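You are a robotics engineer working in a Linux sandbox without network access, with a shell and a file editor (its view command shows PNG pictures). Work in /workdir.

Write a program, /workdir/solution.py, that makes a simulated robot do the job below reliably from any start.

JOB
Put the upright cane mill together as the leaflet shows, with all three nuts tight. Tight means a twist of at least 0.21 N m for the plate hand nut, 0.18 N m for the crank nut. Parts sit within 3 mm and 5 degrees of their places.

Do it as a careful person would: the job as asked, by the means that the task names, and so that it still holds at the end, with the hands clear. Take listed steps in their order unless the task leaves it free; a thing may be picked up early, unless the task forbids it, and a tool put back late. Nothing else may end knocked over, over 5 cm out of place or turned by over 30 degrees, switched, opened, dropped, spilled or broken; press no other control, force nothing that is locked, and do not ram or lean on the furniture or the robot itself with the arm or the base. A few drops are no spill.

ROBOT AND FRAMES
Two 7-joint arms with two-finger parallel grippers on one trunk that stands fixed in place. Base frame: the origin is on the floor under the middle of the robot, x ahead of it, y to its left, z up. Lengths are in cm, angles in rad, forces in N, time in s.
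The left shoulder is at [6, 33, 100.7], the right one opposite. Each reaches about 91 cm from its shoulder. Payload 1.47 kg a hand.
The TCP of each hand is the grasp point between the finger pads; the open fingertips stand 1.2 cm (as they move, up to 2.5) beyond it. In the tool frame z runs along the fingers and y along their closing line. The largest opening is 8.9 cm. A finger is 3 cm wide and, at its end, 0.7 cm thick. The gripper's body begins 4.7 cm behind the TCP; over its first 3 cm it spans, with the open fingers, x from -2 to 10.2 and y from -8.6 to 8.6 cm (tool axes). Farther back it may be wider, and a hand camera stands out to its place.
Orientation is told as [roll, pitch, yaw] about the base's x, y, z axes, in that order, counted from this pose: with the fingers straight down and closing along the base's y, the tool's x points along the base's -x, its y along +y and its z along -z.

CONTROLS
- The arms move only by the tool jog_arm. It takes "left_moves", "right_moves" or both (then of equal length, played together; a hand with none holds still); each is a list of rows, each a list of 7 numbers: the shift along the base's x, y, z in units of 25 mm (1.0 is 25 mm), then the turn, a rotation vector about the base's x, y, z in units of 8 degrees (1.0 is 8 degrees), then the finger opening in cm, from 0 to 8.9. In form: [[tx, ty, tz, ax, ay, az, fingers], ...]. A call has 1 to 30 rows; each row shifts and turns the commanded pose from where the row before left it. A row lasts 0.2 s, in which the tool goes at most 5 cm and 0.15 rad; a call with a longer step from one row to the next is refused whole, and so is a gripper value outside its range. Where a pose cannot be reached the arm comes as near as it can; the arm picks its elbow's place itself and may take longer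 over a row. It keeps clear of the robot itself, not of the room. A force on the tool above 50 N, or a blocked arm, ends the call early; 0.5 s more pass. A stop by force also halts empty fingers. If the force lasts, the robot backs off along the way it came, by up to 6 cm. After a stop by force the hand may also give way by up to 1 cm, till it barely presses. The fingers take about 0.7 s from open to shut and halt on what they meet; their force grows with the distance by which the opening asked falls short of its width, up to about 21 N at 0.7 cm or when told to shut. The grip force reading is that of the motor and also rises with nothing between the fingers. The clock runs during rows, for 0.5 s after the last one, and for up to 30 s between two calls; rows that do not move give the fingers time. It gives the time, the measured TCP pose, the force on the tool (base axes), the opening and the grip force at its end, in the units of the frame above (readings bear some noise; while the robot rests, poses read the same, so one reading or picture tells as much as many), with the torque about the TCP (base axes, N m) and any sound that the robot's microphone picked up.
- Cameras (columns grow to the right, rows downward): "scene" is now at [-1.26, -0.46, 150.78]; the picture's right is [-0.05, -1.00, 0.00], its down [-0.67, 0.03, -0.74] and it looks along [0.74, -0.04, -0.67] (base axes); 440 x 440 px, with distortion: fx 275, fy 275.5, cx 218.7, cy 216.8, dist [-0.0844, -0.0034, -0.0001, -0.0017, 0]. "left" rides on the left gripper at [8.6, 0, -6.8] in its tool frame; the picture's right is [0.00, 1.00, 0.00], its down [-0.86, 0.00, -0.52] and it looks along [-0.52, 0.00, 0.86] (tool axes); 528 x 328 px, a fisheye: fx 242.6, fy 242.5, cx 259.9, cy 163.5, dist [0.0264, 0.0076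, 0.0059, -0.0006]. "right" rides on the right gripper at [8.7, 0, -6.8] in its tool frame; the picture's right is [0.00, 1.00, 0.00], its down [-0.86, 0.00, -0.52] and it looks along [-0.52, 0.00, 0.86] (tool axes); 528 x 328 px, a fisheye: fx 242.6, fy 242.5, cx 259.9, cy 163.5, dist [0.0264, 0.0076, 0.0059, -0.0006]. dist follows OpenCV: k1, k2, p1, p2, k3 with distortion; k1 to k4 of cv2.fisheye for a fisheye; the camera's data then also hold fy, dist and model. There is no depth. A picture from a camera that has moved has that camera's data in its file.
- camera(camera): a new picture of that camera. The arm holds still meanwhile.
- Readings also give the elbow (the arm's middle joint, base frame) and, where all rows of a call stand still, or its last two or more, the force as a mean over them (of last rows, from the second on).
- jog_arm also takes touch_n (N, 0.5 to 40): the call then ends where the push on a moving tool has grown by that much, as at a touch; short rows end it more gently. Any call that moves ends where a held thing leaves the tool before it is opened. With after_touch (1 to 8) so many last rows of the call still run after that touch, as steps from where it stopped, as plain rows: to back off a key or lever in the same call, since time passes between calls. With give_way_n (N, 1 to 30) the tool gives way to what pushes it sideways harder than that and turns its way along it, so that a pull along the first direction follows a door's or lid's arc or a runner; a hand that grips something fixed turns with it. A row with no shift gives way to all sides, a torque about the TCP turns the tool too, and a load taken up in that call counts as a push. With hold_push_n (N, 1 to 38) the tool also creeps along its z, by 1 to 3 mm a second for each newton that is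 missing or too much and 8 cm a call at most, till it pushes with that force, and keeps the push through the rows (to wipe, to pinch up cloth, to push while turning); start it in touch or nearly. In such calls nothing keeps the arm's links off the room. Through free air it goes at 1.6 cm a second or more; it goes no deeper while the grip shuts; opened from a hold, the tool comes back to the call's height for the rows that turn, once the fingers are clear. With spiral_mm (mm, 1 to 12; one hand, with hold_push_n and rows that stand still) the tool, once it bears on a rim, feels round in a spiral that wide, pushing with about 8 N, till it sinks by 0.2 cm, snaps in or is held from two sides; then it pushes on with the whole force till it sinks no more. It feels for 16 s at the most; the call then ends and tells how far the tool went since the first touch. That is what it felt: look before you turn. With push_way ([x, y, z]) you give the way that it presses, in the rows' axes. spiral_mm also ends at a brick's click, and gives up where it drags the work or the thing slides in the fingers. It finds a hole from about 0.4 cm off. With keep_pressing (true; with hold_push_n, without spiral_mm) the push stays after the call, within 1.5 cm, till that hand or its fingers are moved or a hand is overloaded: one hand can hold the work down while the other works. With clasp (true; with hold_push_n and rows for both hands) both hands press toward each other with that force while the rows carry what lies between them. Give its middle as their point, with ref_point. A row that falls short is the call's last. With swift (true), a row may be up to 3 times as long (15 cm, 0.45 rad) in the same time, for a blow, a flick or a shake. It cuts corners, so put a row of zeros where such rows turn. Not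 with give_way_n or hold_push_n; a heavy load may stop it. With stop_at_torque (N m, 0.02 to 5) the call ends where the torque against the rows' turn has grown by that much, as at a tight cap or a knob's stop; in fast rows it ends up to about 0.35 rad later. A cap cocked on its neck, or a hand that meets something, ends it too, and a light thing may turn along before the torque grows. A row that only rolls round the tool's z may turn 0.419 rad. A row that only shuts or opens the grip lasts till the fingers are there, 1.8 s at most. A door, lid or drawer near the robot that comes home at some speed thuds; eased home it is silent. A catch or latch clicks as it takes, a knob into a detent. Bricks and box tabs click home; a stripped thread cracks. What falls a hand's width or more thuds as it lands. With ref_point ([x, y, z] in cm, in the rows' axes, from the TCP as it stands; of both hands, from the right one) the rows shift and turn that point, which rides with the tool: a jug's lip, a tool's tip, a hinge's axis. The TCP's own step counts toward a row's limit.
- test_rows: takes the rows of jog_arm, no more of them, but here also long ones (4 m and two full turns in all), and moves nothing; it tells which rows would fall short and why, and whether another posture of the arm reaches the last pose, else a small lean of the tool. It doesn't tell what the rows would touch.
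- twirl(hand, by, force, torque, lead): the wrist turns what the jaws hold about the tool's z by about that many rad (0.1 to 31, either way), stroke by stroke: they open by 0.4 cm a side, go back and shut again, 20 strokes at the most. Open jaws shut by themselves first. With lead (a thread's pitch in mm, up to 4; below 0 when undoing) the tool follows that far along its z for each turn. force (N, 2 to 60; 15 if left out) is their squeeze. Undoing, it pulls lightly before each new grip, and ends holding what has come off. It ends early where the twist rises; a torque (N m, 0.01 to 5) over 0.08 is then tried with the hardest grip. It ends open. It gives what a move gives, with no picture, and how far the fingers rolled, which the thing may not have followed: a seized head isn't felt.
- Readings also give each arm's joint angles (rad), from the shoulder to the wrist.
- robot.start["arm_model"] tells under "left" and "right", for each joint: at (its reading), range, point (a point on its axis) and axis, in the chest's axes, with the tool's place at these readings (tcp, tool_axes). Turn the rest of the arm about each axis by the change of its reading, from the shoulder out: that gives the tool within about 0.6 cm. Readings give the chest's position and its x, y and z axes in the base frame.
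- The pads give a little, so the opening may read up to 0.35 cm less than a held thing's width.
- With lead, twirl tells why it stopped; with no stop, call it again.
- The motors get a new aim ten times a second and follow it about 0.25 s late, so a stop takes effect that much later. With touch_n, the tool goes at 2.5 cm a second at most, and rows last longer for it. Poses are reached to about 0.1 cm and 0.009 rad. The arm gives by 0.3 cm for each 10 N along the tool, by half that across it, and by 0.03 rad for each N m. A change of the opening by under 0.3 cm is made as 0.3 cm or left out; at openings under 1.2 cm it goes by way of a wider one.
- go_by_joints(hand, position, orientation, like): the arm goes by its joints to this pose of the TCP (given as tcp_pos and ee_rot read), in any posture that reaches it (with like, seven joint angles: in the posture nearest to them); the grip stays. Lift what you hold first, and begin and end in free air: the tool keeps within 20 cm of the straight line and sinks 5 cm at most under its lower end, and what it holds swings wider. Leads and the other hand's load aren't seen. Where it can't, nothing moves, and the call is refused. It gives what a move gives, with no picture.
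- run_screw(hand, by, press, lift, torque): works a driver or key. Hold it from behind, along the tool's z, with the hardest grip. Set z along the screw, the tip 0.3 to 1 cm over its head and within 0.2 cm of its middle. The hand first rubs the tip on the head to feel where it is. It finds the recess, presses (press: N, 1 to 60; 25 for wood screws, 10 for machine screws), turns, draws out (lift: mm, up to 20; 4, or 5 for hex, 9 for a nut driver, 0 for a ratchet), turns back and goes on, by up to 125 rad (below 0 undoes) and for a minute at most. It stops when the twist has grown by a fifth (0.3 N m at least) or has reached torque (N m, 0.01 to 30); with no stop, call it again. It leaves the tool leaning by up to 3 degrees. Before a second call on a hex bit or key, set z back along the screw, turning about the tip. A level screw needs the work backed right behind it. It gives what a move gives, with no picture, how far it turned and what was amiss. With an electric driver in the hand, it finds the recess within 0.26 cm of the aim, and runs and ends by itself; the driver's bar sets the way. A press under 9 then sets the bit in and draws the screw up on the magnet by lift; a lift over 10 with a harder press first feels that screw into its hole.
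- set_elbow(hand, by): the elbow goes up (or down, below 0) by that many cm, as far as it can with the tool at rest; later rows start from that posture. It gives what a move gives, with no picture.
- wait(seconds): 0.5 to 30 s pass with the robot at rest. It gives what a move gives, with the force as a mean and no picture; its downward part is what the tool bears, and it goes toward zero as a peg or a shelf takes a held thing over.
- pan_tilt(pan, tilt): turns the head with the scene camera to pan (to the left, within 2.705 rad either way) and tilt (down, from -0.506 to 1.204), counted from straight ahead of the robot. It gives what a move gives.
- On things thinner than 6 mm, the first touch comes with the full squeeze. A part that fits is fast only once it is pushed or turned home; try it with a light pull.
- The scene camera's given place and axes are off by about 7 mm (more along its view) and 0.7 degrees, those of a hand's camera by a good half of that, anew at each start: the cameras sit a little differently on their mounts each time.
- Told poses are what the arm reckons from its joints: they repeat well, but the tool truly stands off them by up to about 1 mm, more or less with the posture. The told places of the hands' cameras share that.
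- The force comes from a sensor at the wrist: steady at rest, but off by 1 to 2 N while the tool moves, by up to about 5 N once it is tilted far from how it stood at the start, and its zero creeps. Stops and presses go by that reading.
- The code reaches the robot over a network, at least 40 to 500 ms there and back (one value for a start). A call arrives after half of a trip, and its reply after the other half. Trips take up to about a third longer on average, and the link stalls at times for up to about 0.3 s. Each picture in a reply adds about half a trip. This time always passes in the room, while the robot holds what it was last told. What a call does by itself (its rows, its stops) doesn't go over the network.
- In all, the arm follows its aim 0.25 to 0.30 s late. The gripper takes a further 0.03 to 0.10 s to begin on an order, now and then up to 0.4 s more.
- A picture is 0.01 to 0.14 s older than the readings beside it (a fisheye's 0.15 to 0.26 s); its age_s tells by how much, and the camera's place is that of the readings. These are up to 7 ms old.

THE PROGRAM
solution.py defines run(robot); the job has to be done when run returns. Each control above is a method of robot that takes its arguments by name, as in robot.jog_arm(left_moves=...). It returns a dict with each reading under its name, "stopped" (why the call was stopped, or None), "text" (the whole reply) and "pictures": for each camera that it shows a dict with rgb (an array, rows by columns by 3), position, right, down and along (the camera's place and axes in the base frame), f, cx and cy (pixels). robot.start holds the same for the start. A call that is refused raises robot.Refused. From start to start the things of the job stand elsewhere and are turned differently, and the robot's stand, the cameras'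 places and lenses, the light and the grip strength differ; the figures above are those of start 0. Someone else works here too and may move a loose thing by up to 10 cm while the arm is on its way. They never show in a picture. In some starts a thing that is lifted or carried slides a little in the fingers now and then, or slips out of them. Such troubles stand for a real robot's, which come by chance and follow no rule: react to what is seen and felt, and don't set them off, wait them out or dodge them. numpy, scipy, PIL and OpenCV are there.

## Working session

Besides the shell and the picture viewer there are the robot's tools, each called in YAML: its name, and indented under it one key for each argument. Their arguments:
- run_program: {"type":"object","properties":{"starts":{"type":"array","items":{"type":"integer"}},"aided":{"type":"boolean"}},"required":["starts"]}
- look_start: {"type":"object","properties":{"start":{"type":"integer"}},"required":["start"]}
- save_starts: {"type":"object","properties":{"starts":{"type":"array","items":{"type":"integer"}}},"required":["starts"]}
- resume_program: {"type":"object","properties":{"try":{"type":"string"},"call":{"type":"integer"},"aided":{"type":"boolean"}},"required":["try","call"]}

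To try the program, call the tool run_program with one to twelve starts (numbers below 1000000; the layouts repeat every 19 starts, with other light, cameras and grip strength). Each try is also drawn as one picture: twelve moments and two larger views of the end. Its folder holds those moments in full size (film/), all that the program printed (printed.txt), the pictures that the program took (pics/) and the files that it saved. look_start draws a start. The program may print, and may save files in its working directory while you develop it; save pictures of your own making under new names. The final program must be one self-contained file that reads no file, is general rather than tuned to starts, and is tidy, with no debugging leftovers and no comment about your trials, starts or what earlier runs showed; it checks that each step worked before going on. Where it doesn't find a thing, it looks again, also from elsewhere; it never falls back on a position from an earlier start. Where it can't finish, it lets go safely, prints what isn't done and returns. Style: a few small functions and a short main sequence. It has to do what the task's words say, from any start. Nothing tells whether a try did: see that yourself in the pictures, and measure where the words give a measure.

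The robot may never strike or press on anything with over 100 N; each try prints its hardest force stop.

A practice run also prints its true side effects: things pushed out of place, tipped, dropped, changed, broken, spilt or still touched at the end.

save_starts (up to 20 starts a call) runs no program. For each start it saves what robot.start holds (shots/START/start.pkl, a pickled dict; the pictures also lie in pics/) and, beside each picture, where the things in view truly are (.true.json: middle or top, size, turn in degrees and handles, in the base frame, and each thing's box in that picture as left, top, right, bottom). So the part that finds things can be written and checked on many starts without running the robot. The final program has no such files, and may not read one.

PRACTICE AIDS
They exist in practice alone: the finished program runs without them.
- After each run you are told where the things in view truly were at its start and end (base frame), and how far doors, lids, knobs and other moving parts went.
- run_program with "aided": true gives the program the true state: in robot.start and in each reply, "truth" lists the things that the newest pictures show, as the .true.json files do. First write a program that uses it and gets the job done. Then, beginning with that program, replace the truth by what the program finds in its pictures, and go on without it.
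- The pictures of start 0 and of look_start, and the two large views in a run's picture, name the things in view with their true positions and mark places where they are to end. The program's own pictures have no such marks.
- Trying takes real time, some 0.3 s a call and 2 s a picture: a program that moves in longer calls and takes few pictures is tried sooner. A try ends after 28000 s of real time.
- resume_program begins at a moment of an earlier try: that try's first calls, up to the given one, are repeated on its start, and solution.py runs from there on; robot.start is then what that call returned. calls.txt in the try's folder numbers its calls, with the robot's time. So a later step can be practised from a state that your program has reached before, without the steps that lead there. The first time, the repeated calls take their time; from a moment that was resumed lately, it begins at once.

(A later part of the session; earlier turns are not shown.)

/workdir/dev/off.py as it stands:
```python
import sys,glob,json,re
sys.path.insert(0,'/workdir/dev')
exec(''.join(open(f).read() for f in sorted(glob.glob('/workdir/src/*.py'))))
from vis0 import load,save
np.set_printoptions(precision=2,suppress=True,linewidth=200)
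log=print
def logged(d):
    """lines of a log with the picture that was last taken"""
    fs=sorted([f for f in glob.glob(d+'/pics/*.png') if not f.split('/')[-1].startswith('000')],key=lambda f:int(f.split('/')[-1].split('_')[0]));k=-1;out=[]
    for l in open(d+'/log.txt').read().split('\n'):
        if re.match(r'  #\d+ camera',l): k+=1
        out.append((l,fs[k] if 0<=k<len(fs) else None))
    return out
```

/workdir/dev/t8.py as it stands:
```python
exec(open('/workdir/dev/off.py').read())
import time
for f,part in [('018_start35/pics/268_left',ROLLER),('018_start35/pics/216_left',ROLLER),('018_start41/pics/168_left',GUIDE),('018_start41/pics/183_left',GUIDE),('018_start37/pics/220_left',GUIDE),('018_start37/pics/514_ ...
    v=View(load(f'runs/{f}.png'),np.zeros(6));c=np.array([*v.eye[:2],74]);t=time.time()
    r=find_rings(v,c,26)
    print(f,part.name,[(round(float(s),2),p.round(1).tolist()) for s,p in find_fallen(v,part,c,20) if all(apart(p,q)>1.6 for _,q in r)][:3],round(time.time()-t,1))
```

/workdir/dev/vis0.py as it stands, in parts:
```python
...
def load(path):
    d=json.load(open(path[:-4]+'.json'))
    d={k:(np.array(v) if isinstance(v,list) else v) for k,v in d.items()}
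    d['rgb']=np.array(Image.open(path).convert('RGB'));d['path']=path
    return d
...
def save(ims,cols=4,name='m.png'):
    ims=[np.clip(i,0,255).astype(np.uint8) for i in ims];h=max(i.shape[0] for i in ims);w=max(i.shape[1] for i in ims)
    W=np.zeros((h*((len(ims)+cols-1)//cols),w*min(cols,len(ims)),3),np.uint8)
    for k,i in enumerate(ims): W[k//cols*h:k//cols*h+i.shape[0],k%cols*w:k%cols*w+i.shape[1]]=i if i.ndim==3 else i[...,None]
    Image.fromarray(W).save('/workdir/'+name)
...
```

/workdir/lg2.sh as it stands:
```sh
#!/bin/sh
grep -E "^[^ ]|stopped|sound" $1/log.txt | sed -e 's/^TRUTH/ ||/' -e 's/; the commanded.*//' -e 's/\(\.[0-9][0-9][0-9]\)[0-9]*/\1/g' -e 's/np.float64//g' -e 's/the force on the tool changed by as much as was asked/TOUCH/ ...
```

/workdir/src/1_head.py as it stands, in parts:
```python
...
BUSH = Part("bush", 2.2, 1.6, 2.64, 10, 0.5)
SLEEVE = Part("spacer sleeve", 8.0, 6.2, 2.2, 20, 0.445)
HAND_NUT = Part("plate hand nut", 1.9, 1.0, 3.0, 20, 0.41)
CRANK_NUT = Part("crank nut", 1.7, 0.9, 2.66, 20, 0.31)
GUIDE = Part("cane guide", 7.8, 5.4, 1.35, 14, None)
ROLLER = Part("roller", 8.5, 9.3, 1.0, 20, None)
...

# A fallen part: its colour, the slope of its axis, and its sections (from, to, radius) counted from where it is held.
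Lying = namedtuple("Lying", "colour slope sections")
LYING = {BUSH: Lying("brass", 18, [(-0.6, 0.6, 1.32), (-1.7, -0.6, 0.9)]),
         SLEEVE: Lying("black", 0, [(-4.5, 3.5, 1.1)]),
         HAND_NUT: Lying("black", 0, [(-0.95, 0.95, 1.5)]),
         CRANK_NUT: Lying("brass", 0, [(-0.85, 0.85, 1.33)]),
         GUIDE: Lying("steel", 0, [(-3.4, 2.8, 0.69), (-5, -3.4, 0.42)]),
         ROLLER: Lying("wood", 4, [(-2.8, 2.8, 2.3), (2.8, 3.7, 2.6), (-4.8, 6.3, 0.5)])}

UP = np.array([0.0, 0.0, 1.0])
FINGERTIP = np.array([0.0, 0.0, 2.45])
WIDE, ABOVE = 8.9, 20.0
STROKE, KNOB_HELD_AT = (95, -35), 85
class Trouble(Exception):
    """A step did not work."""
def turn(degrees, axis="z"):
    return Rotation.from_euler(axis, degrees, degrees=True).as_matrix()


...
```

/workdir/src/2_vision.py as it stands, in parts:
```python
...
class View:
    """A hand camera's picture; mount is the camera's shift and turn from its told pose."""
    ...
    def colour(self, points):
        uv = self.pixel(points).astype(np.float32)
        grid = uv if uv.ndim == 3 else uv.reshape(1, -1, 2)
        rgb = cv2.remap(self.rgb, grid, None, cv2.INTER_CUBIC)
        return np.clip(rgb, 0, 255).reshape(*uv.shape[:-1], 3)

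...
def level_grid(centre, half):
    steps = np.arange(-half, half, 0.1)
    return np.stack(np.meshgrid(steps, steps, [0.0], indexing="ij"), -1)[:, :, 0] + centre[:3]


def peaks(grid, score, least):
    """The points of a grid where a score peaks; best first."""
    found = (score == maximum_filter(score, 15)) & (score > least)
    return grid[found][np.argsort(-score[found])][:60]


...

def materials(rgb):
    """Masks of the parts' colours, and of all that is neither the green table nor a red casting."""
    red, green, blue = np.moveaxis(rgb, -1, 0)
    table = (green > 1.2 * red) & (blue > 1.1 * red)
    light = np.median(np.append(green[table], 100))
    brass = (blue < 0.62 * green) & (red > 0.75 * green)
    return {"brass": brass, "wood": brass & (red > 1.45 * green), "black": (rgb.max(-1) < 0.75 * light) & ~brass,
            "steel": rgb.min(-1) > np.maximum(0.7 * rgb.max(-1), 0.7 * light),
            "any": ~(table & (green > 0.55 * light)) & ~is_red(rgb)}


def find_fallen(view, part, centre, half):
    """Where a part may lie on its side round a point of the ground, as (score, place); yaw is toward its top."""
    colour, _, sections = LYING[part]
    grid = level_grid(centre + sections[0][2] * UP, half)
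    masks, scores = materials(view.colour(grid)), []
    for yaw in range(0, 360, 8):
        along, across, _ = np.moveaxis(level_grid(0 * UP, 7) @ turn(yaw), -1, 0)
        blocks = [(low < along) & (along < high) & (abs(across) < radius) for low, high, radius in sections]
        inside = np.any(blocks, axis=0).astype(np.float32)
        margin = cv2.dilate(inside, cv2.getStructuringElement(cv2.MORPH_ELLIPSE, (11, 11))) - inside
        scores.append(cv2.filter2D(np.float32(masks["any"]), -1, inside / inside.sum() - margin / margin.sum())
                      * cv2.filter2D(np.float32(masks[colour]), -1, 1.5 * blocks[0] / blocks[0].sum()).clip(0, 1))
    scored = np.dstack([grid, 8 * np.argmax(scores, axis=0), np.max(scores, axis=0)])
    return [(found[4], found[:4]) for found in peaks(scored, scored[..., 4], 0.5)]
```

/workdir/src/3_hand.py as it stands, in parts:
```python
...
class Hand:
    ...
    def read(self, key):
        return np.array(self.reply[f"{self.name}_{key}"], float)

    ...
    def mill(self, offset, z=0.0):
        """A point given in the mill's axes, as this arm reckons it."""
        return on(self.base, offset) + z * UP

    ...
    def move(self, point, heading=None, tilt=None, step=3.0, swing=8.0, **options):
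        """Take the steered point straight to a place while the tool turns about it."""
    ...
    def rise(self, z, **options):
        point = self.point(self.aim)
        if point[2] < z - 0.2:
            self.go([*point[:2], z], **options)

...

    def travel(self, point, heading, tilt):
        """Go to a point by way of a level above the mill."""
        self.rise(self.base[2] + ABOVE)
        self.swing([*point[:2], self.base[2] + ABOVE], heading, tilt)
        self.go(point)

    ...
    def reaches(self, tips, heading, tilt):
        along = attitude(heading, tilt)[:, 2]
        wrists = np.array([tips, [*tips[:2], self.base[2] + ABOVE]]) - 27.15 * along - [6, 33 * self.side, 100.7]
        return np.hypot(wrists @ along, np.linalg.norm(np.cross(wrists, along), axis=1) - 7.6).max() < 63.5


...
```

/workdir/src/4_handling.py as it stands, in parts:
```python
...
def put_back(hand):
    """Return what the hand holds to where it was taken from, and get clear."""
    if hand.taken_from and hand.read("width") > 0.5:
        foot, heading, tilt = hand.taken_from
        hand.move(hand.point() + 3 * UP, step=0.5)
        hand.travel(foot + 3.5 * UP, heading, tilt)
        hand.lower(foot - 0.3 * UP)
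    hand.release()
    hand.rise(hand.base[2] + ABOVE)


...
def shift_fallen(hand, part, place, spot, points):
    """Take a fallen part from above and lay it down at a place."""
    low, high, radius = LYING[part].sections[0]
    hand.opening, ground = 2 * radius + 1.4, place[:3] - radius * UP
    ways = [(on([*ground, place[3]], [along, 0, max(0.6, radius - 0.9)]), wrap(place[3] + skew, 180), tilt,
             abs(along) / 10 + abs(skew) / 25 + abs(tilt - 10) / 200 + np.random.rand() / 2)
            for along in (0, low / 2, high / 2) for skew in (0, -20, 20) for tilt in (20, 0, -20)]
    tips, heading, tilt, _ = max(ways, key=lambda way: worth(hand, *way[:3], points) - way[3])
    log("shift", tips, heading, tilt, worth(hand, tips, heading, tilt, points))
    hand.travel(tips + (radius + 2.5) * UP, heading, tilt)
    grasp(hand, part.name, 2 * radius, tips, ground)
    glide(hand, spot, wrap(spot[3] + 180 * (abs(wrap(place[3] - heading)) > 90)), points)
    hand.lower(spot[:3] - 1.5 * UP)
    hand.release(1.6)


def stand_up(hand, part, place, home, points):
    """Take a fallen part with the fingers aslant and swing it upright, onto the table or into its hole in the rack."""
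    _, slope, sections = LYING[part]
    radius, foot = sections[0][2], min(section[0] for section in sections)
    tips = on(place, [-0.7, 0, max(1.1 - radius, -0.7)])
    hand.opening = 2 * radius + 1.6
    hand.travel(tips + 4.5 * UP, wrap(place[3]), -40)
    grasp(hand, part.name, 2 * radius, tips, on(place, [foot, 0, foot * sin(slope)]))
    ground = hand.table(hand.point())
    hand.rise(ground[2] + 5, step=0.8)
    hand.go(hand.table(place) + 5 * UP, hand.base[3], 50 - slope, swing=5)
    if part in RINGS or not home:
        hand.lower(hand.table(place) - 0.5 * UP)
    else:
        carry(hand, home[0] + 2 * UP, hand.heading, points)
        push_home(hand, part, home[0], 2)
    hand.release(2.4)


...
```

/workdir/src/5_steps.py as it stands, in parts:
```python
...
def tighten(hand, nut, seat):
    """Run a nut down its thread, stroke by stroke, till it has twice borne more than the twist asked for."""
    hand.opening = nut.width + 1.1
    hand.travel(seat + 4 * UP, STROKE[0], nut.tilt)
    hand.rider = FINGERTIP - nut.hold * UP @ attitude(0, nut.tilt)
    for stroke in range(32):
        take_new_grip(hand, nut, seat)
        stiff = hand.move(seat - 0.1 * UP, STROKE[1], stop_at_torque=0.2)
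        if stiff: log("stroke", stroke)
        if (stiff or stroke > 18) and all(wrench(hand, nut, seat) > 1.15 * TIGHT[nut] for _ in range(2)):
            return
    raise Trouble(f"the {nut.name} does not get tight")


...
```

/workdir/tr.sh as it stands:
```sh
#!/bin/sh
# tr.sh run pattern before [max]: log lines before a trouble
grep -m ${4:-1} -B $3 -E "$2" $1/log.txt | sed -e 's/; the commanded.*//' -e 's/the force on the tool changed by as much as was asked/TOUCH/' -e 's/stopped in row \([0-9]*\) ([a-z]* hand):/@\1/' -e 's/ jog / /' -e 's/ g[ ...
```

```bash
cd /workdir && ./lg2.sh runs/021_start24 200 | head -150; tail -30 runs/021_start24/log.txt | cut -c1-260
```

```text
  #25 jog r t48.2 [69.79 -2.95 80.27] [0.0 0.349 3.14] F[1.0 0.1 0.2] T[-0.03 0.13 -0.02] w2.69 g0.1 {'touch_n': 3} @11 TOUCH
cal [70.61 -2.97 77.31  0.1   0.48 -0.31 -0.25  0.   -0.   -0.  ] 0.120 77.454 [70.603, -2.967, 77.353, 0.098, 0.487, -0.226, -0.268, 0.003, -0.003, -0.003]
  #49 jog l t92.8 [69.78 -3.0 80.27] [-0.003 0.351 -3.142] F[0.4 0.0 0.7] T[-0.02 0.07 0.02] w2.69 g0.1 {'touch_n': 3} @11 TOUCH
cal [70.59 -3.04 77.36  0.02 -0.09 -0.21 -0.06 -0.   -0.01 -0.01] 0.104 77.456 [70.585, -3.045, 77.401, 0.018, -0.098, -0.129, -0.078, 0.001, -0.007, -0.006]
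STEP bush 0 52
survey 1 bbbbbbcknnss
grasp bush [57.01 -9.8  73.95] 0.0 [-0.34 -0.    4.12]
held bush [70.65 -3.03 81.52] [-0.04 -0.  ] 0.0 0.03 1.0 || brass bush [70.7, -3.1, 80.5] -116.0 0 [79.4, 81.6]
touch [ 0.   -0.05 -0.02]
sits bush 1.0 [70.6  -2.97 78.35  0.1 ] || brass bush [70.6, -3.0, 77.3] -116.0 0 [76.2, 78.4]
STEP bush 0 77
survey 1 bbbbbcknnss
grasp bush [ 51.88 -30.14  73.95] 0.0 [-0.26  0.    4.05]
held bush [67.38 -6.85 85.55] [-0.02 -0.05] 0.0 0.02 1.0 || brass bush [67.4, -6.9, 84.5] -90.0 0 [83.4, 85.7]
touch [ 0.03  0.03 -0.01]
sits bush 1.0 [67.4  -6.8  78.35  0.1 ] || brass bush [67.5, -6.8, 77.3] -90.0 0 [76.2, 78.4]
STEP bush 0 101
survey 1 bbbbcknnss
grasp bush [ 64.   -31.76  73.95] 0.0 [-0.22  0.    4.  ]
held bush [67.36  0.84 85.58] [-0.05 -0.04] 0.0 0.02 1.0 || brass bush [67.4, 0.8, 84.6] -71.0 0 [83.5, 85.7]
  #120 jog r t227.4 [66.92 0.87 80.14] [0.0 0.174 3.141] F[1.3 0.5 -0.2] T[-0.05 0.16 -0.01] w2.55 g27.8 {'touch_n': 3} @20 TOUCH
touch [0.01 0.01 0.01]
sits bush 1.0 [67.38  0.86 78.35  0.1 ] || brass bush [67.4, 0.8, 77.3] -71.0 0 [76.2, 78.4]
STEP cane guide 0 127
survey 1 cgprrs
closer cane guide [70.95 14.13 82.5  -0.32] 0.01 1.0
grasp cane guide [70.95 14.13 74.7 ] -0.322 [-1.32  0.01  7.77]
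held cane guide [66.71 -3.01 87.27] [ 0.02 -0.05] 0.1 0.03 0.85 || cane guide [66.8, -3.0, 83.4] -90.0 0 [79.5, 87.3]
  #147 jog l t279.1 [66.11 -3.1 85.13] [-0.002 0.242 -3.14] F[0.1 0.1 0.3] T[-0.02 0.08 0.0] w1.29 g28.4 {'touch_n': 3} @14 TOUCH
touch [ 0.   -0.05  1.47]
  #148 jog l t284.4 [66.05 -2.98 83.65] [0.004 0.242 -3.14] F[-0.1 0.0 1.4] T[-0.02 0.08 0.02] w1.29 g27.7 {'hold_push_n': 8, 'spiral_mm': 3} the left tool went since the first touch: [-0.09, 0.12, -1
touch [-0.02  0.01 -0.02]
sits cane guide 1.0 [0.03 0.02 0.   0.13] 0.03 || cane guide [66.8, -3.0, 79.7] -90.0 0 [75.8, 83.6]
STEP roller 0 154
survey 1 prrr
closer roller [70.97 37.43 82.8  -0.  ] 0.01 0.95
grasp roller [70.97 37.43 74.3 ] 0.0 [-3.14  0.   11.2 ]
held roller [70.58 -3.11 94.18] [-0.14 -0.08] -0.0 0.02 0.39 || driving roller [70.6, -3.1, 93.1] -90.0 1 [85.6, 100.5]
  #179 jog l t344.0 [69.73 -3.09 88.01] [0.0 0.347 -3.14] F[0.4 0.0 -1.1] T[-0.06 0.04 0.02] w1.01 g28.2 {'touch_n': 3} @25 TOUCH
touch [-0.   -0.04  0.01]
sits roller 0.86 [ 0.04 -0.04  0.    0.  ] 0.03 || driving roller [70.6, -3.0, 83.8] -90.0 0 [76.4, 91.2]
STEP roller 0 184
closer roller [70.57 -3.09 84.9   0.  ] 0.01 0.94
survey 1 prr
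closer roller [70.97 28.94 82.8  -0.  ] 0.01 0.98
grasp roller [70.97 28.94 74.3 ] 0.0 [-3.18  0.02 11.23]
held roller [67.42 -6.9  88.83] [-0.08 -0.03] -0.0 0.02 0.44 || side roller [67.5, -6.9, 85.9] -106.0 1 [80.3, 91.5]
  #214 jog l t405.1 [66.61 -6.65 88.04] [0.002 0.353 2.859] F[0.2 0.4 -1.3] T[-0.1 0.03 0.0] w1.01 g28.0 {'touch_n': 3} @25 TOUCH
touch [ 0.09 -0.06  0.01]
sits roller 0.95 [ 0.1  -0.01  0.   -0.  ] 0.02 || side roller [67.5, -6.9, 82.0] -106.0 0 [76.4, 87.5]
STEP roller 0 219
closer roller [70.55 -3.11 84.9   0.  ] 0.01 1.0
survey 1 cpr
closer roller [70.96 20.45 82.8   0.  ] 0.01 0.98
grasp roller [70.96 20.45 74.3 ] 0.0 [-3.17 -0.02 11.16]
held roller [67.44  0.86 88.83] [-0.07 -0.11] -0.0 0.01 0.46 || side roller [67.5, 0.8, 85.9] -101.0 1 [80.3, 91.5]
  #248 jog l t462.0 [66.59 0.94 87.95] [-0.004 0.351 2.941] F[0.4 0.3 -1.5] T[-0.07 0.03 0.01] w1.01 g27.7 {'touch_n': 3} @25 TOUCH
touch [ 0.08  0.05 -0.02]
sits roller 0.94 [ 0.07 -0.01  0.    0.  ] 0.02 || side roller [67.4, 0.8, 82.0] -101.0 0 [76.4, 87.5]
STEP spacer sleeve 0 255
survey 1 bbbcknnss
grasp spacer sleeve [ 56.67 -32.78  73.95] 0.0 [-2.09  0.01  8.27]
held spacer sleeve [69.98  4.8  97.99] [0.08 0.01] 0.0 0.01 0.83 || spacer sleeve [70.0, 4.8, 94.1] -45.0 0 [90.1, 98.1]
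touch [ 0.01  0.01 -0.27]
sits spacer sleeve 0.79 [69.99  4.85 85.35  0.1 ] || spacer sleeve [69.9, 4.8, 81.4] -58.0 0 [77.4, 85.4]
STEP spacer sleeve 0 282
survey 1 bbbcknns
grasp spacer sleeve [ 58.1  -41.29  73.95] 0.0 [-2.12  0.    8.27]
held spacer sleeve [ 69.94 -10.77  97.91] [ 0.06 -0.04] -0.0 0.01 0.94 || spacer sleeve [70.0, -10.8, 94.0] -80.0 1 [89.9, 98.0]
touch [-0.03  0.   -0.25]
sits spacer sleeve 0.83 [ 70.02 -10.79  85.35   0.1 ] || spacer sleeve [70.0, -10.7, 81.4] -78.0 0 [77.4, 85.4]
STEP top plate 0 311
survey 1 cp
closer top plate [58.32 20.17 75.   -0.16] 0.02 1.0
TROUBLE the top plate is not between the fingers 323
STEP top plate 1 323
sits top plate 0.18 [70.59 -3.05 86.4   0.02]
sits top plate 0.32 [70.59 -3.05 86.4   0.02]
sits top plate 0.18 [70.59 -3.05 86.4   0.02]
survey 1 cp
closer top plate [56.62 11.93 75.   -1.88] 0.02 1.0
grasp top plate [56.62 11.93 74.  ] -91.882 [-0.57 -3.5   4.11]
held top plate [70.6  -3.08 94.26] [ 0.04 -0.02] -0.0 0.0 0.62 || mill top plate [69.0, -3.1, 94.7] -90.0 0 [93.2, 96.2]
  #356 jog l t676.8 [67.11 -2.19 89.46] [0.0 0.349 1.571] F[-0.2 -0.1 -2.1] T[0.03 -0.04 0.02] w0.87 g27.9 {'touch_n': 3} @20 TOUCH
touch [ 0.02 -0.01 -0.  ]
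sits top plate 0.72 [70.59 -3.05 86.4   0.02] || mill top plate [69.0, -3.1, 86.9] -90.0 0 [85.4, 88.4]
STEP bush 0 363
survey 1 bbbcknn
grasp bush [ 56.63 -26.18  73.95] 0.0 [-0.27 -0.    4.05]
held bush [70.63 -3.   95.29] [ 0.   -0.06] 0.0 0.03 1.0 || brass bush [70.6, -3.0, 77.3] -116.0 0 [76.2, 78.4] || brass bush [70.7, -3.0, 94.3] -92.0 0 [93.2, 95.4]
  #385 jog r t736.3 [70.18 -2.99 89.17] [-0.005 0.173 3.14] F[0.8 0.5 0.7] T[-0.08 0.11 -0.03] w2.69 g28.1 {'touch_n': 3} @22 TOUCH
touch [ 0.01  0.   -0.02]
sits bush 0.79 [70.6  -2.97 87.35  0.1 ] || brass bush [70.6, -3.0, 77.3] -116.0 0 [76.2, 78.4] || brass bush [70.6, -3.0, 86.3] -92.0 0 [85.2, 87.4]
STEP bush 0 390
survey 1 bbcknn
grasp bush [ 62.74 -23.05  73.95] -10.0 [-0.29  0.    4.02]
held bush [67.41 -6.74 91.65] [-0.06 -0.01] 0.0 0.02 1.0 || brass bush [67.5, -6.9, 77.3] -90.0 0 [76.2, 78.4] || brass bush [67.4, -6.8, 90.6] -5.0 0 [89.5, 91.7]
  #410 jog r t781.6 [67.37 -7.21 89.15] [0.0 0.178 -1.747] F[0.4 0.7 0.3] T[-0.08 0.04 0.01] w2.69 g27.8 {'touch_n': 3} @27 TOUCH
touch [ 0.05  0.01 -0.01]
sits bush 1.0 [67.4  -6.8  87.35  0.1 ] || brass bush [67.5, -6.9, 77.3] -90.0 0 [76.2, 78.4] || brass bush [67.5, -6.9, 86.3] -5.0 0 [85.2, 87.4]
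STEP bush 0 415
survey 1 bcknn
grasp bush [ 58.69 -17.94  73.95] 0.0 [-0.3  -0.    4.07]
held bush [67.4   0.85 91.66] [-0.05 -0.04] 0.0 0.02 1.0 || brass bush [67.4, 0.8, 90.6] 8.0 0 [89.5, 91.7]
  #436 jog r t829.4 [67.34 0.44 89.2] [0.0 0.173 -1.749] F[0.3 0.6 0.8] T[-0.1 0.02 -0.01] w2.55 g27.5 {'touch_n': 3} @27 TOUCH
touch [ 0.03 -0.01 -0.01]
sits bush 1.0 [67.38  0.86 87.35  0.1 ] || brass bush [67.4, 0.8, 86.3] 8.0 1 [85.1, 87.4]
STEP plate hand nut 0 441
survey 1 cknn
grasp plate hand nut [ 69.28 -25.46  73.95] 0.0 [-0.33  0.    3.4 ]
held plate hand nut [69.98  4.86 91.81] [-0.04 -0.07] -0.0 0.02 0.96 || plate hand nut [70.0, 4.8, 90.9] -62.0 0 [90.0, 91.9]
  #461 jog r t875.5 [69.58 4.11 90.45] [0.0 0.347 -2.093] F[0.6 0.9 -0.5] T[-0.06 -0.01 -0.02] w2.88 g28.1 {'touch_n': 3} @17 TOUCH
touch [ 0.01 -0.    0.09]
sits plate hand nut 0.71 [69.99  4.85 88.95  0.1 ] || plate hand nut [70.0, 4.8, 88.1] -61.0 0 [87.1, 89.0]
STEP plate hand nut 0 466
TROUBLE it found no way there; nothing moved 466
STEP plate hand nut 1 466
TROUBLE it found no way there; nothing moved 467
STEP plate hand nut 2 467
TROUBLE it found no way there; nothing moved 468
STEP plate hand nut 3 468
TROUBLE it found no way there; nothing moved 469
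STEP plate hand nut 4 469
TROUBLE it found no way there; nothing moved 470
STEP plate hand nut 5 470
TROUBLE it found no way there; nothing moved 471
STEP plate hand nut 6 471
TROUBLE it found no way there; nothing moved 472
STEP plate hand nut 7 472
TROUBLE it found no way there; nothing moved 473
STEP plate hand nut 8 473
TROUBLE it found no way there; nothing moved 474
  #465 jog r t883.3 [58.97 4.83 99.44] [0.002 0.543 3.14] F[0.9 0.8 0.3] T[-0.08 0.14 -0.07] w8.88 g0.1 
  #466 camera right
sits plate hand nut 0.71 [69.99  4.85 88.95  0.1 ]
TRUTH plate hand nut [70.0, 4.8, 88.1] -61.0 0 [87.1, 89.0]
STEP plate hand nut 0 466
TROUBLE it found no way there; nothing moved 466
STEP plate hand nut 1 466
  #467 jog r t885.3 [58.98 4.83 99.44] [0.002 0.543 3.14] F[0.9 0.8 0.6] T[-0.09 0.16 -0.08] w8.88 g0.0 
TROUBLE it found no way there; nothing moved 467
STEP plate hand nut 2 467
  #468 jog r t887.0 [58.98 4.83 99.44] [0.002 0.543 3.14] F[0.9 0.7 0.3] T[-0.09 0.13 -0.07] w8.88 g0.1 
TROUBLE it found no way there; nothing moved 468
STEP plate hand nut 3 468
  #469 jog r t888.5 [58.98 4.83 99.45] [0.002 0.543 3.14] F[1.0 0.8 0.4] T[-0.09 0.15 -0.08] w8.88 g0.0 
TROUBLE it found no way there; nothing moved 469
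STEP plate hand nut 4 469
  #470 jog r t890.2 [58.98 4.83 99.44] [0.002 0.543 3.14] F[1.0 0.8 0.3] T[-0.08 0.14 -0.07] w8.88 g0.1 
TROUBLE it found no way there; nothing moved 470
STEP plate hand nut 5 470
  #471 jog r t891.9 [58.98 4.83 99.44] [0.002 0.543 3.14] F[0.9 0.6 0.3] T[-0.07 0.13 -0.06] w8.88 g0.0 
TROUBLE it found no way there; nothing moved 471
STEP plate hand nut 6 471
  #472 jog r t893.6 [58.98 4.83 99.44] [0.002 0.543 3.14] F[0.9 0.8 0.5] T[-0.08 0.14 -0.08] w8.88 g0.1 
TROUBLE it found no way there; nothing moved 472
STEP plate hand nut 7 472
  #473 jog r t895.2 [58.98 4.83 99.44] [0.002 0.543 3.14] F[0.9 0.9 0.6] T[-0.1 0.16 -0.09] w8.88 g0.1 
TROUBLE it found no way there; nothing moved 473
STEP plate hand nut 8 473
  #474 jog r t896.9 [58.98 4.83 99.44] [0.002 0.543 3.14] F[0.8 0.6 0.4] T[-0.06 0.13 -0.07] w8.88 g0.1 
TROUBLE it found no way there; nothing moved 474
```

```bash
cd /workdir && ./tr.sh runs/021_start24 "TROUBLE" 18; sed -n 1,40p runs/021_start24/log.txt | cut -c1-230
```

```text
TRUTH spacer sleeve [70.0, -10.7, 81.4] -78.0 0 [77.4, 85.4]
  #310 go_ r t588.2 [51.35 -32.97 99.41] [-0.005 0.543 -3.14] F[1.5 0.9 0.0] w8.88  q [-0.492, -0.443, 0.497, 2.553, 0.457, 0.471, -0.339]
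  #311 r t589.8 [51.36 -32.98 99.42] [-0.005 0.543 -3.14] F[1.5 1.0 0.0] w8.88 
STEP top plate 0 311
  #312 go_ l t591.0 [51.61 17.92 99.47] [-0.004 0.543 -3.14] F[0.6 0.1 0.3] w8.88  q [0.871, -0.312, -0.487, 2.423, -0.651, 0.571, 0.848]
  #313 l t592.4 [51.6 17.94 99.48] [-0.002 0.543 -3.14] F[0.4 0.4 0.1] w8.88 
  #314 camera left
  #315 go_ l t595.5 [64.62 25.03 99.49] [0.002 0.543 3.138] F[0.3 0.2 0.4] w8.88  q [0.22, 0.072, -0.075, 2.093, -0.159, 0.445, 0.269]
  #316 l t596.9 [64.6 24.92 99.49] [0.0 0.545 3.138] F[0.1 0.4 0.0] w8.88 
  #317 camera left
survey 1 cp
  #318 go_ l t601.3 [58.33 25.83 99.64] [-0.002 0.351 1.569] F[0.2 0.4 -0.4] w8.88  q [-0.161, 0.171, 0.168, 1.784, 0.346, 1.208, -1.695]
  #319 l t603.7 [58.28 25.88 84.33] [-0.002 0.351 1.569] F[0.2 -0.3 -0.2] w8.88 
  #320 camera left
closer top plate [58.32 20.17 75.   -0.16] 0.02 1.0
  #321 l t606.2 [54.85 21.05 81.34] [-0.002 0.351 1.569] F[-0.1 0.3 -0.3] w3.05 
  #322 l t608.8 [54.8 21.01 78.12] [0.0 0.351 1.569] F[-0.2 0.3 -0.4] w3.05 {'touch_n': 6}
  #323 l t610.9 [54.8 21.01 78.13] [-0.002 0.351 1.569] F[-0.1 0.2 -0.3] w0.0 
TROUBLE the top plate is not between the fingers 323
  #1 go_ r t3.9 [50.78 -28.01 102.16] [-0.002 0.541 3.14] F[0.6 0.5 -0.4] T[-0.06 0.04 -0.04] w8.88 g0.1  q [0.127, -0.442, 0.002, 2.522, -0.127, 0.527, 0.222]
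  #2 go_ l t7.8 [50.78 27.97 102.11] [-0.006 0.541 3.14] F[0.5 -0.2 0.0] T[0.01 0.07 0.03] w8.88 g0.0  q [0.141, -0.44, -0.01, 2.52, -0.15, 0.529, 0.239]
  #3 go_ r t10.4 [53.79 -5.1 100.11] [0.002 0.539 3.14] F[0.8 0.3 -0.1] T[-0.04 0.08 -0.03] w8.88 g0.0  q [0.25, -0.016, 0.353, 2.128, -0.508, 0.635, 0.958]
  #4 camera right
  #5 go_ r t12.4 [64.05 -2.73 99.05] [-0.003 0.536 3.138] F[1.2 0.3 -0.5] T[-0.02 0.1 -0.01] w8.88 g0.1  q [0.705, 0.316, -0.187, 1.756, -0.354, 0.635, 0.784]
  #6 jog r t15.0 [63.54 -2.59 92.39] [0.007 0.784 -3.135] F[1.3 0.7 -0.5] T[-0.07 0.09 -0.08] w8.88 g0.0 
  #7 camera right
  #8 jog r t17.4 [66.45 -12.59 92.98] [0.002 0.349 -3.14] F[0.6 0.2 -0.1] T[-0.03 0.08 -0.01] w8.88 g0.1 
  #9 camera right
  #10 jog r t20.2 [66.4 4.45 92.91] [0.003 0.349 -3.14] F[0.6 0.4 -0.2] T[-0.06 0.07 -0.01] w8.88 g0.0 
  #11 camera right
  #12 jog r t23.3 [62.71 -2.01 92.89] [0.0 0.354 2.266] F[0.7 0.2 0.6] T[-0.01 0.1 -0.04] w8.88 g0.0 
  #13 camera right
  #14 jog r t26.5 [61.07 -2.62 93.08] [-0.005 0.087 -2.965] F[0.0 0.3 -0.1] T[-0.04 0.0 0.0] w8.88 g0.0 
  #15 camera right
  #16 jog r t29.7 [67.02 -6.33 92.88] [0.003 0.353 -1.916] F[0.4 0.4 -1.3] T[0.02 0.03 0.01] w8.88 g0.1 
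  #17 camera right
  #18 jog r t32.7 [65.5 -6.91 93.05] [0.0 0.176 -1.045] F[0.2 0.3 -0.7] T[-0.02 0.04 0.0] w8.88 g0.2 
  #19 camera right
  #20 jog r t35.8 [62.28 -2.26 92.85] [-0.003 -0.437 -0.353] F[0.8 0.2 0.2] T[-0.03 0.12 -0.03] w8.88 g0.0 
  #21 camera right
  #22 jog r t39.0 [62.37 -2.25 99.54] [-0.003 -0.435 -0.345] F[1.0 0.4 0.1] T[-0.06 0.15 -0.05] w2.69 g0.1 
  #23 go_ r t42.6 [69.73 -2.95 99.59] [-0.001 0.349 3.138] F[0.9 0.3 -0.4] T[-0.05 0.09 -0.01] w2.69 g0.1  q [0.578, 0.59, -0.136, 1.255, -0.098, 0.991, 0.52]
  #24 jog r t45.3 [69.75 -2.96 81.31] [0.0 0.349 3.14] F[0.9 0.2 -0.4] T[-0.03 0.1 -0.02] w2.69 g0.1 
  #25 jog r t48.2 [69.79 -2.95 80.27] [0.0 0.349 3.14] F[1.0 0.1 0.2] T[-0.03 0.13 -0.02] w2.69 g0.1 {'touch_n': 3} stopped in row 11 (right hand): the force on the tool changed by as much as was asked; the commanded pose now lies
cal [70.61 -2.97 77.31  0.1   0.48 -0.31 -0.25  0.   -0.   -0.  ] 0.12076794079693037 77.45466768977865 [70.6039, -2.9679, 77.3539, 0.0981, 0.48752, -0.22621, -0.26882, 0.00344, -0.00356, -0.00354]
  #26 jog r t51.1 [69.74 -2.96 99.65] [-0.001 0.349 3.14] F[0.9 0.5 -0.3] T[-0.06 0.11 -0.04] w2.69 g0.1 
  #27 go_ r t53.5 [51.33 -33.0 99.38] [0.0 0.546 3.14] F[1.3 0.5 -0.4] T[-0.07 0.14 -0.04] w2.69 g0.1  q [-0.494, -0.445, 0.501, 2.559, 0.447, 0.463, -0.325]
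  #28 jog r t54.9 [51.34 -32.97 99.48] [-0.002 0.545 3.138] F[1.1 0.5 -0.6] T[-0.05 0.1 -0.04] w2.69 g0.0 
  #29 go_ l t57.0 [64.33 -3.03 99.38] [0.0 0.538 -3.138] F[0.2 -0.2 0.4] T[0.0 0.06 0.03] w8.88 g0.1  q [0.747, 0.431, -0.15, 1.571, -0.368, 0.733, 0.853]
  #30 jog l t58.8 [63.84 -2.94 92.63] [0.002 0.785 3.138] F[0.4 0.2 0.6] T[-0.02 0.1 0.0] w8.88 g0.0 
  #31 camera left
  #32 jog l t61.2 [66.73 7.08 93.3] [0.003 0.353 -3.138] F[0.1 0.4 0.3] T[-0.06 0.03 -0.01] w8.88 g0.1 
  #33 camera left
  #34 jog l t64.3 [66.8 -10.0 93.27] [0.002 0.353 -3.138] F[0.2 0.1 0.1] T[-0.03 0.04 0.0] w8.88 g0.1 
  #35 camera left
  #36 jog l t67.5 [63.11 -3.56 93.34] [0.0 0.347 -2.27] F[0.1 0.1 0.6] T[-0.05 0.03 0.02] w8.88 g0.1 
  #37 camera left
  #38 jog l t70.8 [61.46 -2.94 93.42] [0.002 0.092 2.967] F[-0.1 -0.1 0.3] T[0.01 -0.01 0.02] w8.88 g0.1 
  #39 camera left
```

```bash
cd /workdir && python3 - <<'EOF'
import re
p='src/3_hand.py';s=open(p).read()
s=s.replace('''    def travel(self, point, heading, tilt):
        """Go to a point by way of a level above the mill."""
        self.rise(self.base[2] + ABOVE)
''','''    def get_clear(self):
        """Rise to a level above the mill, or as near to it as the arm reaches."""
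        point = self.point(self.aim)
        if point[2] < self.base[2] + ABOVE - 0.5 and self.move([*point[:2], self.base[2] + ABOVE]):
            raise Trouble(self.reply["stopped"])

    def travel(self, point, heading, tilt):
        self.get_clear()
''')
s=s.replace('''        self.rise(self.base[2] + ABOVE)
        self.opening = WIDE''','''        self.get_clear()
        self.opening = WIDE''')
open(p,'w').write(s)
p='src/4_handling.py';s=open(p).read()
s=s.replace("    hand.rise(hand.base[2] + ABOVE)\n","    hand.get_clear()\n")
open(p,'w').write(s)
p='src/5_steps.py';s=open(p).read()
s=s.replace("hand.travel(seat + 4 * UP, STROKE[0], nut.tilt)","hand.travel(seat + 4 * UP, 50, nut.tilt)")
open(p,'w').write(s)
EOF
cat dev/t6.py; cat mont.py; python3 mont.py m.png 1.5 2 runs/018_start35/pics/268_left.png runs/018_start41/pics/168_left.png runs/018_start41/pics/183_left.png runs/018_start37/pics/220_left.png
```

```text
exec(open('/workdir/dev/off.py').read())
ims=[]
def views(run,lo,hi,c,n=3,half=8):
    c=np.array(c);out=[]
    for f in sorted(glob.glob(f'runs/{run}/pics/*t.png'),key=lambda f:int(f.split('/')[-1].split('_')[0])):
        k=int(f.split('/')[-1].split('_')[0])
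        if lo<=k<=hi:
            d=json.load(open(f[:-4]+'.json'));e=np.array(d['position'])
            if all(np.linalg.norm(e-o[1])>3 for o in out) and apart(e,c)<22: out.append((f,e))
    out.sort(key=lambda o:apart(o[1],c))
    for f,e in out[:n]:
        print(f,e);ims.append(cv2.resize(View(load(f),np.zeros(6)).colour(level_grid(c,half))[::-1,::-1],(240,240),interpolation=cv2.INTER_CUBIC))
if __name__=='__main__':
    views('018_start35',215,330,[57,-7,76.4])
    views('018_start41',165,230,[60,-4.5,74.7])
    views('018_start37',160,260,[60,-7,74.7])
    views('018_start37',510,600,[73.9,-22.5,75.2],3,4)
    views('018_start40',95,200,[59.6,-13.3,75.2],3,4)
    views('018_start40',420,600,[52,11.6,75.2],3,4)
    save(ims,6)
import sys
from PIL import Image, ImageDraw
# usage: mont.py out scale cols [crop=l,t,r,b] files
out,sc,cols=sys.argv[1],float(sys.argv[2]),int(sys.argv[3]);fs=sys.argv[4:];crop=None
if fs[0].startswith('crop='): crop=tuple(map(int,fs[0][5:].split(',')));fs=fs[1:]
ims=[]
for f in fs:
    m=Image.open(f).convert('RGB')
    if crop: m=m.crop(crop)
    if '_left' in f or '_right' in f: pass
    m=m.resize((int(m.width*sc),int(m.height*sc)),Image.LANCZOS)
    ImageDraw.Draw(m).text((2,2),f.split('/')[-1],fill=(255,255,0));ims.append(m)
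w=max(m.width for m in ims);h=max(m.height for m in ims)
W=Image.new('RGB',(w*min(cols,len(ims)),h*((len(ims)+cols-1)//cols)))
for i,m in enumerate(ims): W.paste(m,((i%cols)*w,(i//cols)*h))
W.save(out)
```

View /workdir/m.png

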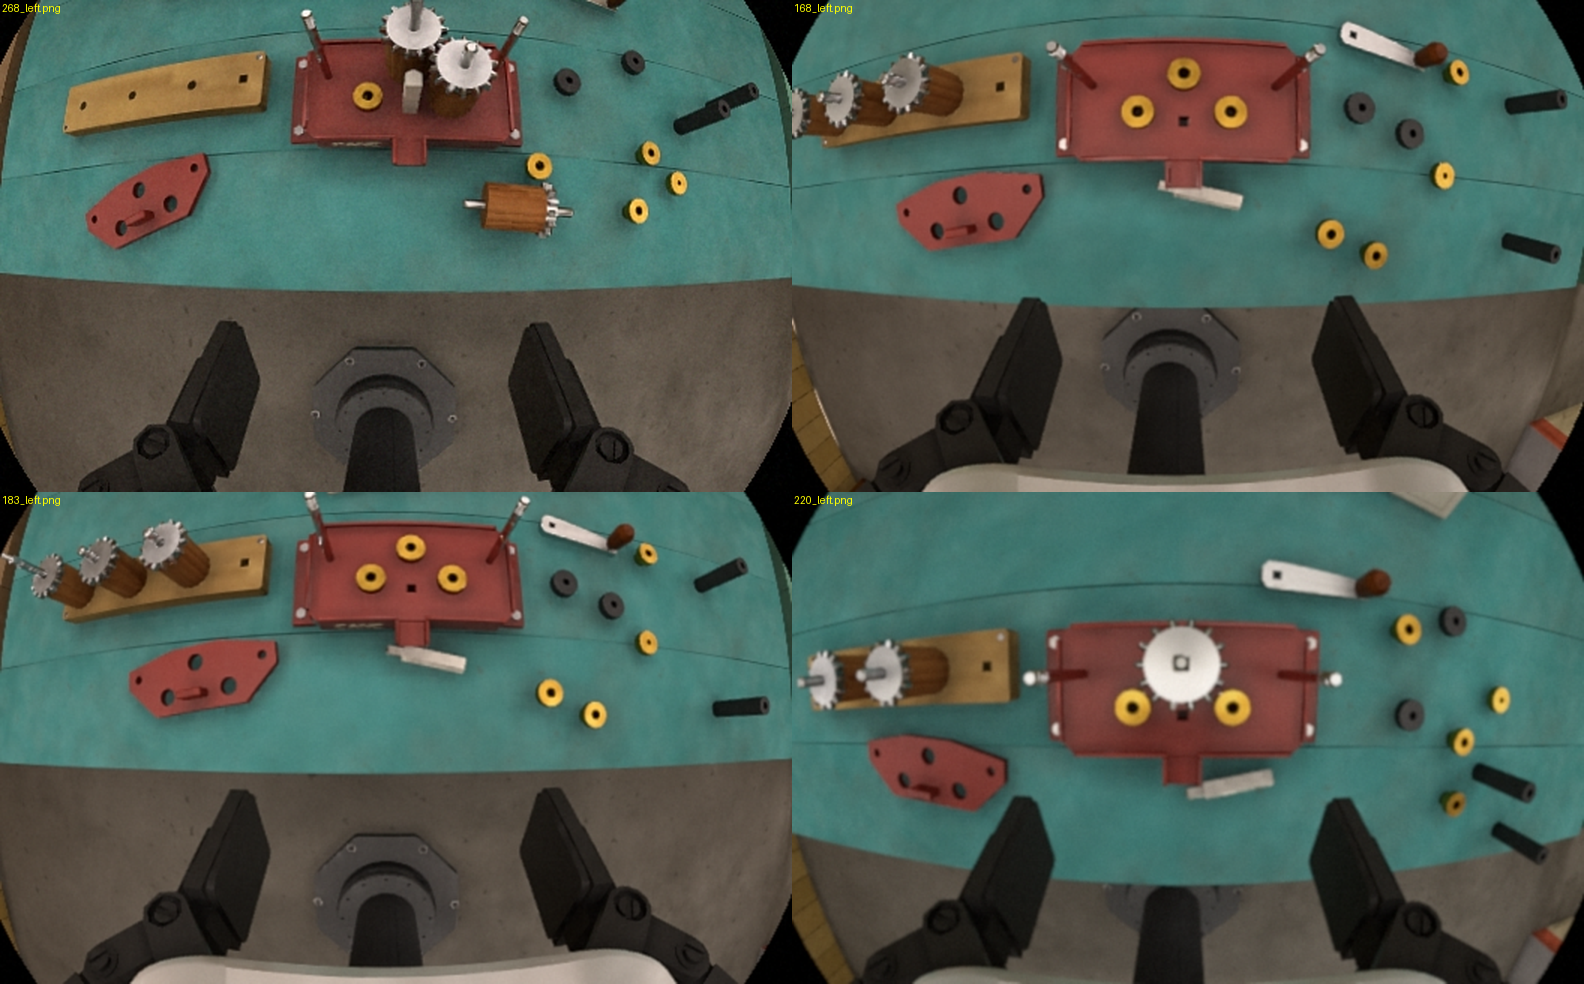

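```bash
cd /workdir && cat > dev/t9.py <<'EOF'
exec(open('/workdir/dev/off.py').read())
ims=[]
for f,part,c in [('018_start35/pics/268_left',ROLLER,[57,-13,76.3]),('018_start41/pics/183_left',GUIDE,[60,-4.5,74.7]),('018_start37/pics/220_left',GUIDE,[60,-7,74.7])]:
    v=View(load(f'runs/{f}.png'),np.zeros(6));g=level_grid(np.array(c),8);rgb=v.colour(g);m=materials(rgb)
    for im in [rgb]+[np.dstack([m[k]*255.]*3) for k in ('any',LYING[part].colour,'steel')]:
        ims.append(cv2.resize(im[::-1,::-1].astype(np.float32),(320,320),interpolation=cv2.INTER_NEAREST))
save(ims,4)
EOF
python3 dev/t9.py; python3 dev/t8.py
```

```text
018_start35/pics/268_left roller [(0.59, [56.8, -14.6, 76.3, 88.0]), (0.56, [56.9, -13.2, 76.3, 88.0]), (0.56, [57.0, -12.3, 76.3, 264.0])] 0.8
018_start35/pics/216_left roller [] 0.7
018_start41/pics/168_left cane guide [(0.66, [60.6, -5.8, 74.7, 264.0]), (0.61, [60.8, -4.8, 74.7, 80.0])] 0.7
018_start41/pics/183_left cane guide [(0.61, [60.7, -5.6, 74.7, 256.0]), (0.56, [61.2, -3.6, 74.7, 72.0])] 0.8
018_start37/pics/220_left cane guide [(0.55, [60.3, -8.3, 74.7, 280.0]), (0.55, [59.9, -6.2, 74.7, 96.0])] 0.7
018_start37/pics/514_right bush [(0.87, [74.1, -22.0, 75.3, 112.0])] 0.7
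018_start37/pics/511_right bush [(0.63, [74.3, -22.2, 75.3, 352.0])] 0.7
018_start40/pics/097_right bush [(0.87, [59.5, -12.9, 75.3, 112.0])] 0.7
018_start40/pics/101_right bush [(0.87, [59.6, -12.9, 75.3, 104.0])] 0.7
018_start40/pics/430_right bush [(0.75, [60.0, -13.0, 75.3, 0.0]), (0.58, [51.9, 11.4, 75.3, 152.0])] 0.7
018_start40/pics/101_right spacer sleeve [(0.7, [58.0, -42.0, 75.1, 96.0])] 0.7
018_start40/pics/101_right plate hand nut [(0.58, [62.1, -4.2, 75.5, 0.0]), (0.58, [62.1, -4.1, 75.5, 0.0])] 0.7
017_start38/pics/166_left roller [] 0.7
017_start24/pics/169_left roller [] 0.8
017_start38/pics/166_left cane guide [] 0.7
```

View /workdir/m.png

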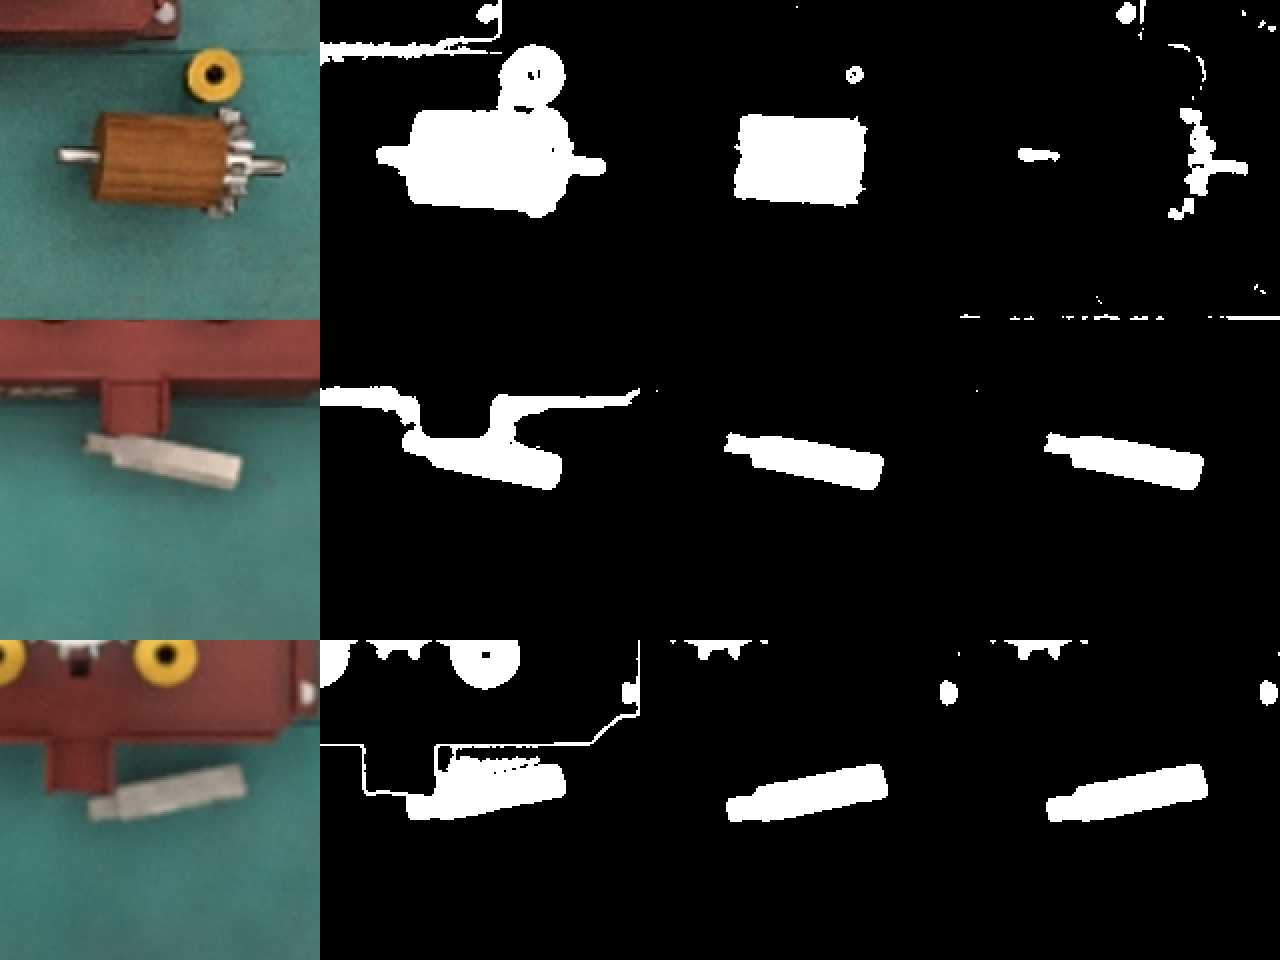

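```bash
cd /workdir && python3 - <<'EOF'
p='src/1_head.py';s=open(p).read()
a=s.index('# A fallen part:');b=s.index('UP = np.array')
s=s[:a]+'''# A fallen part: the slope of its axis, and its sections (from, to, radius, material) counted from where it is held.
Lying = namedtuple("Lying", "slope sections")
LYING = {BUSH: Lying(18, [(-0.6, 0.6, 1.32, "brass"), (-1.7, -0.6, 0.9, "brass")]),
         SLEEVE: Lying(0, [(-4.5, 3.5, 1.1, "black")]),
         HAND_NUT: Lying(0, [(-0.95, 0.95, 1.45, "black")]),
         CRANK_NUT: Lying(0, [(-0.85, 0.85, 1.3, "brass")]),
         GUIDE: Lying(0, [(-3.4, 2.8, 0.72, "steel"), (-5, -3.4, 0.45, "steel")]),
         ROLLER: Lying(4, [(-3.1, 2.9, 2.2, "wood"), (2.9, 3.7, 2.4, "steel"), (3.7, 6.2, 0.4, "steel"),
                           (-4.9, -3.1, 0.4, "steel")])}

'''+s[b:]
open(p,'w').write(s)
p='src/2_vision.py';s=open(p).read()
a=s.index('def materials(rgb):')
s=s[:a]+'''def materials(rgb):
    """Masks of what the parts are made of, on the green table."""
    red, green, blue = np.moveaxis(rgb, -1, 0)
    table = (green > 1.25 * red + 2) & (blue > 1.1 * red)
    grey = ~table & (rgb.min(-1) > 0.7 * rgb.max(-1) - 4)
    bright = green > 0.72 * np.median(np.append(green[table], 100))
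    warm = (blue < 0.62 * green) & (red > 0.75 * green)
    return {"brass": warm | (red > 245), "wood": warm & (red > 1.4 * green), "black": grey & ~bright, "steel": grey & bright}


def find_fallen(view, part, centre, half):
    """Where a part may lie on its side round a point of the ground, as (score, place); yaw is toward its top."""
    sections = LYING[part].sections
    grid = level_grid(centre + sections[0][2] * UP, half)
    masks, scores = materials(view.colour(grid)), []
    masks = np.float32([masks[section[3]] for section in sections])
    for yaw in range(0, 360, 6):
        along, across, _ = np.moveaxis(level_grid(0 * UP, 7) @ turn(yaw), -1, 0)
        blocks = np.float32([(low < along) & (along <= high) & (abs(across) < radius) for low, high, radius, _ in sections])
        margin = cv2.dilate(blocks.sum(0), cv2.getStructuringElement(cv2.MORPH_ELLIPSE, (11, 11))) - blocks.sum(0)
        scores.append(sum(cv2.filter2D(mask, -1, block / blocks.sum()) for mask, block in zip(masks, blocks))
                      - cv2.filter2D(masks[0], -1, margin / margin.sum()))
    scored = np.dstack([grid, 6 * np.argmax(scores, axis=0), np.max(scores, axis=0)])
    return [(found[4], found[:4]) for found in peaks(scored, scored[..., 4], 0.5)]
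'''
open(p,'w').write(s)
p='src/4_handling.py';s=open(p).read()
s=s.replace("low, high, radius = LYING[part].sections[0]","low, high, radius, _ = LYING[part].sections[0]").replace("_, slope, sections = LYING[part]","slope, sections = LYING[part]")
open(p,'w').write(s)
EOF
python3 dev/t8.py
```

```text
018_start35/pics/268_left roller [(0.84, [57.0, -13.0, 76.2, 264.0]), (0.54, [73.0, -2.9, 76.2, 0.0])] 2.2
018_start35/pics/216_left roller [] 2.1
018_start41/pics/168_left cane guide [(0.75, [60.6, -5.7, 74.7, 258.0])] 1.3
018_start41/pics/183_left cane guide [(0.68, [60.8, -5.8, 74.7, 258.0]), (0.61, [61.3, -3.7, 74.7, 84.0])] 1.4
018_start37/pics/220_left cane guide [(0.67, [60.4, -8.5, 74.7, 282.0]), (0.67, [60.4, -8.4, 74.7, 282.0]), (0.67, [60.5, -8.4, 74.7, 282.0])] 1.3
018_start37/pics/514_right bush [(0.8, [74.1, -22.0, 75.3, 108.0])] 1.3
018_start37/pics/511_right bush [(0.69, [74.7, -22.5, 75.3, 336.0])] 1.3
018_start40/pics/097_right bush [(0.82, [59.6, -12.9, 75.3, 108.0])] 1.4
018_start40/pics/101_right bush [(0.79, [59.6, -13.0, 75.3, 108.0])] 1.3
018_start40/pics/430_right bush [(0.74, [60.1, -13.4, 75.3, 330.0]), (0.74, [60.1, -13.3, 75.3, 330.0]), (0.74, [59.1, -13.2, 75.3, 174.0])] 1.4
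018_start40/pics/101_right spacer sleeve [(0.54, [58.3, -43.8, 75.1, 270.0]), (0.54, [58.3, -42.8, 75.1, 90.0])] 1.0
018_start40/pics/101_right plate hand nut [(0.53, [58.3, -43.9, 75.4, 0.0])] 0.9
017_start38/pics/166_left roller [] 2.3
017_start24/pics/169_left roller [(0.61, [71.2, 37.9, 76.2, 78.0]), (0.52, [71.7, 28.9, 76.2, 30.0])] 1.9
017_start38/pics/166_left cane guide [(0.54, [86.7, 32.6, 74.7, 6.0]), (0.51, [84.4, 32.3, 74.7, 192.0]), (0.51, [81.3, 14.6, 74.7, 84.0])] 1.4
```

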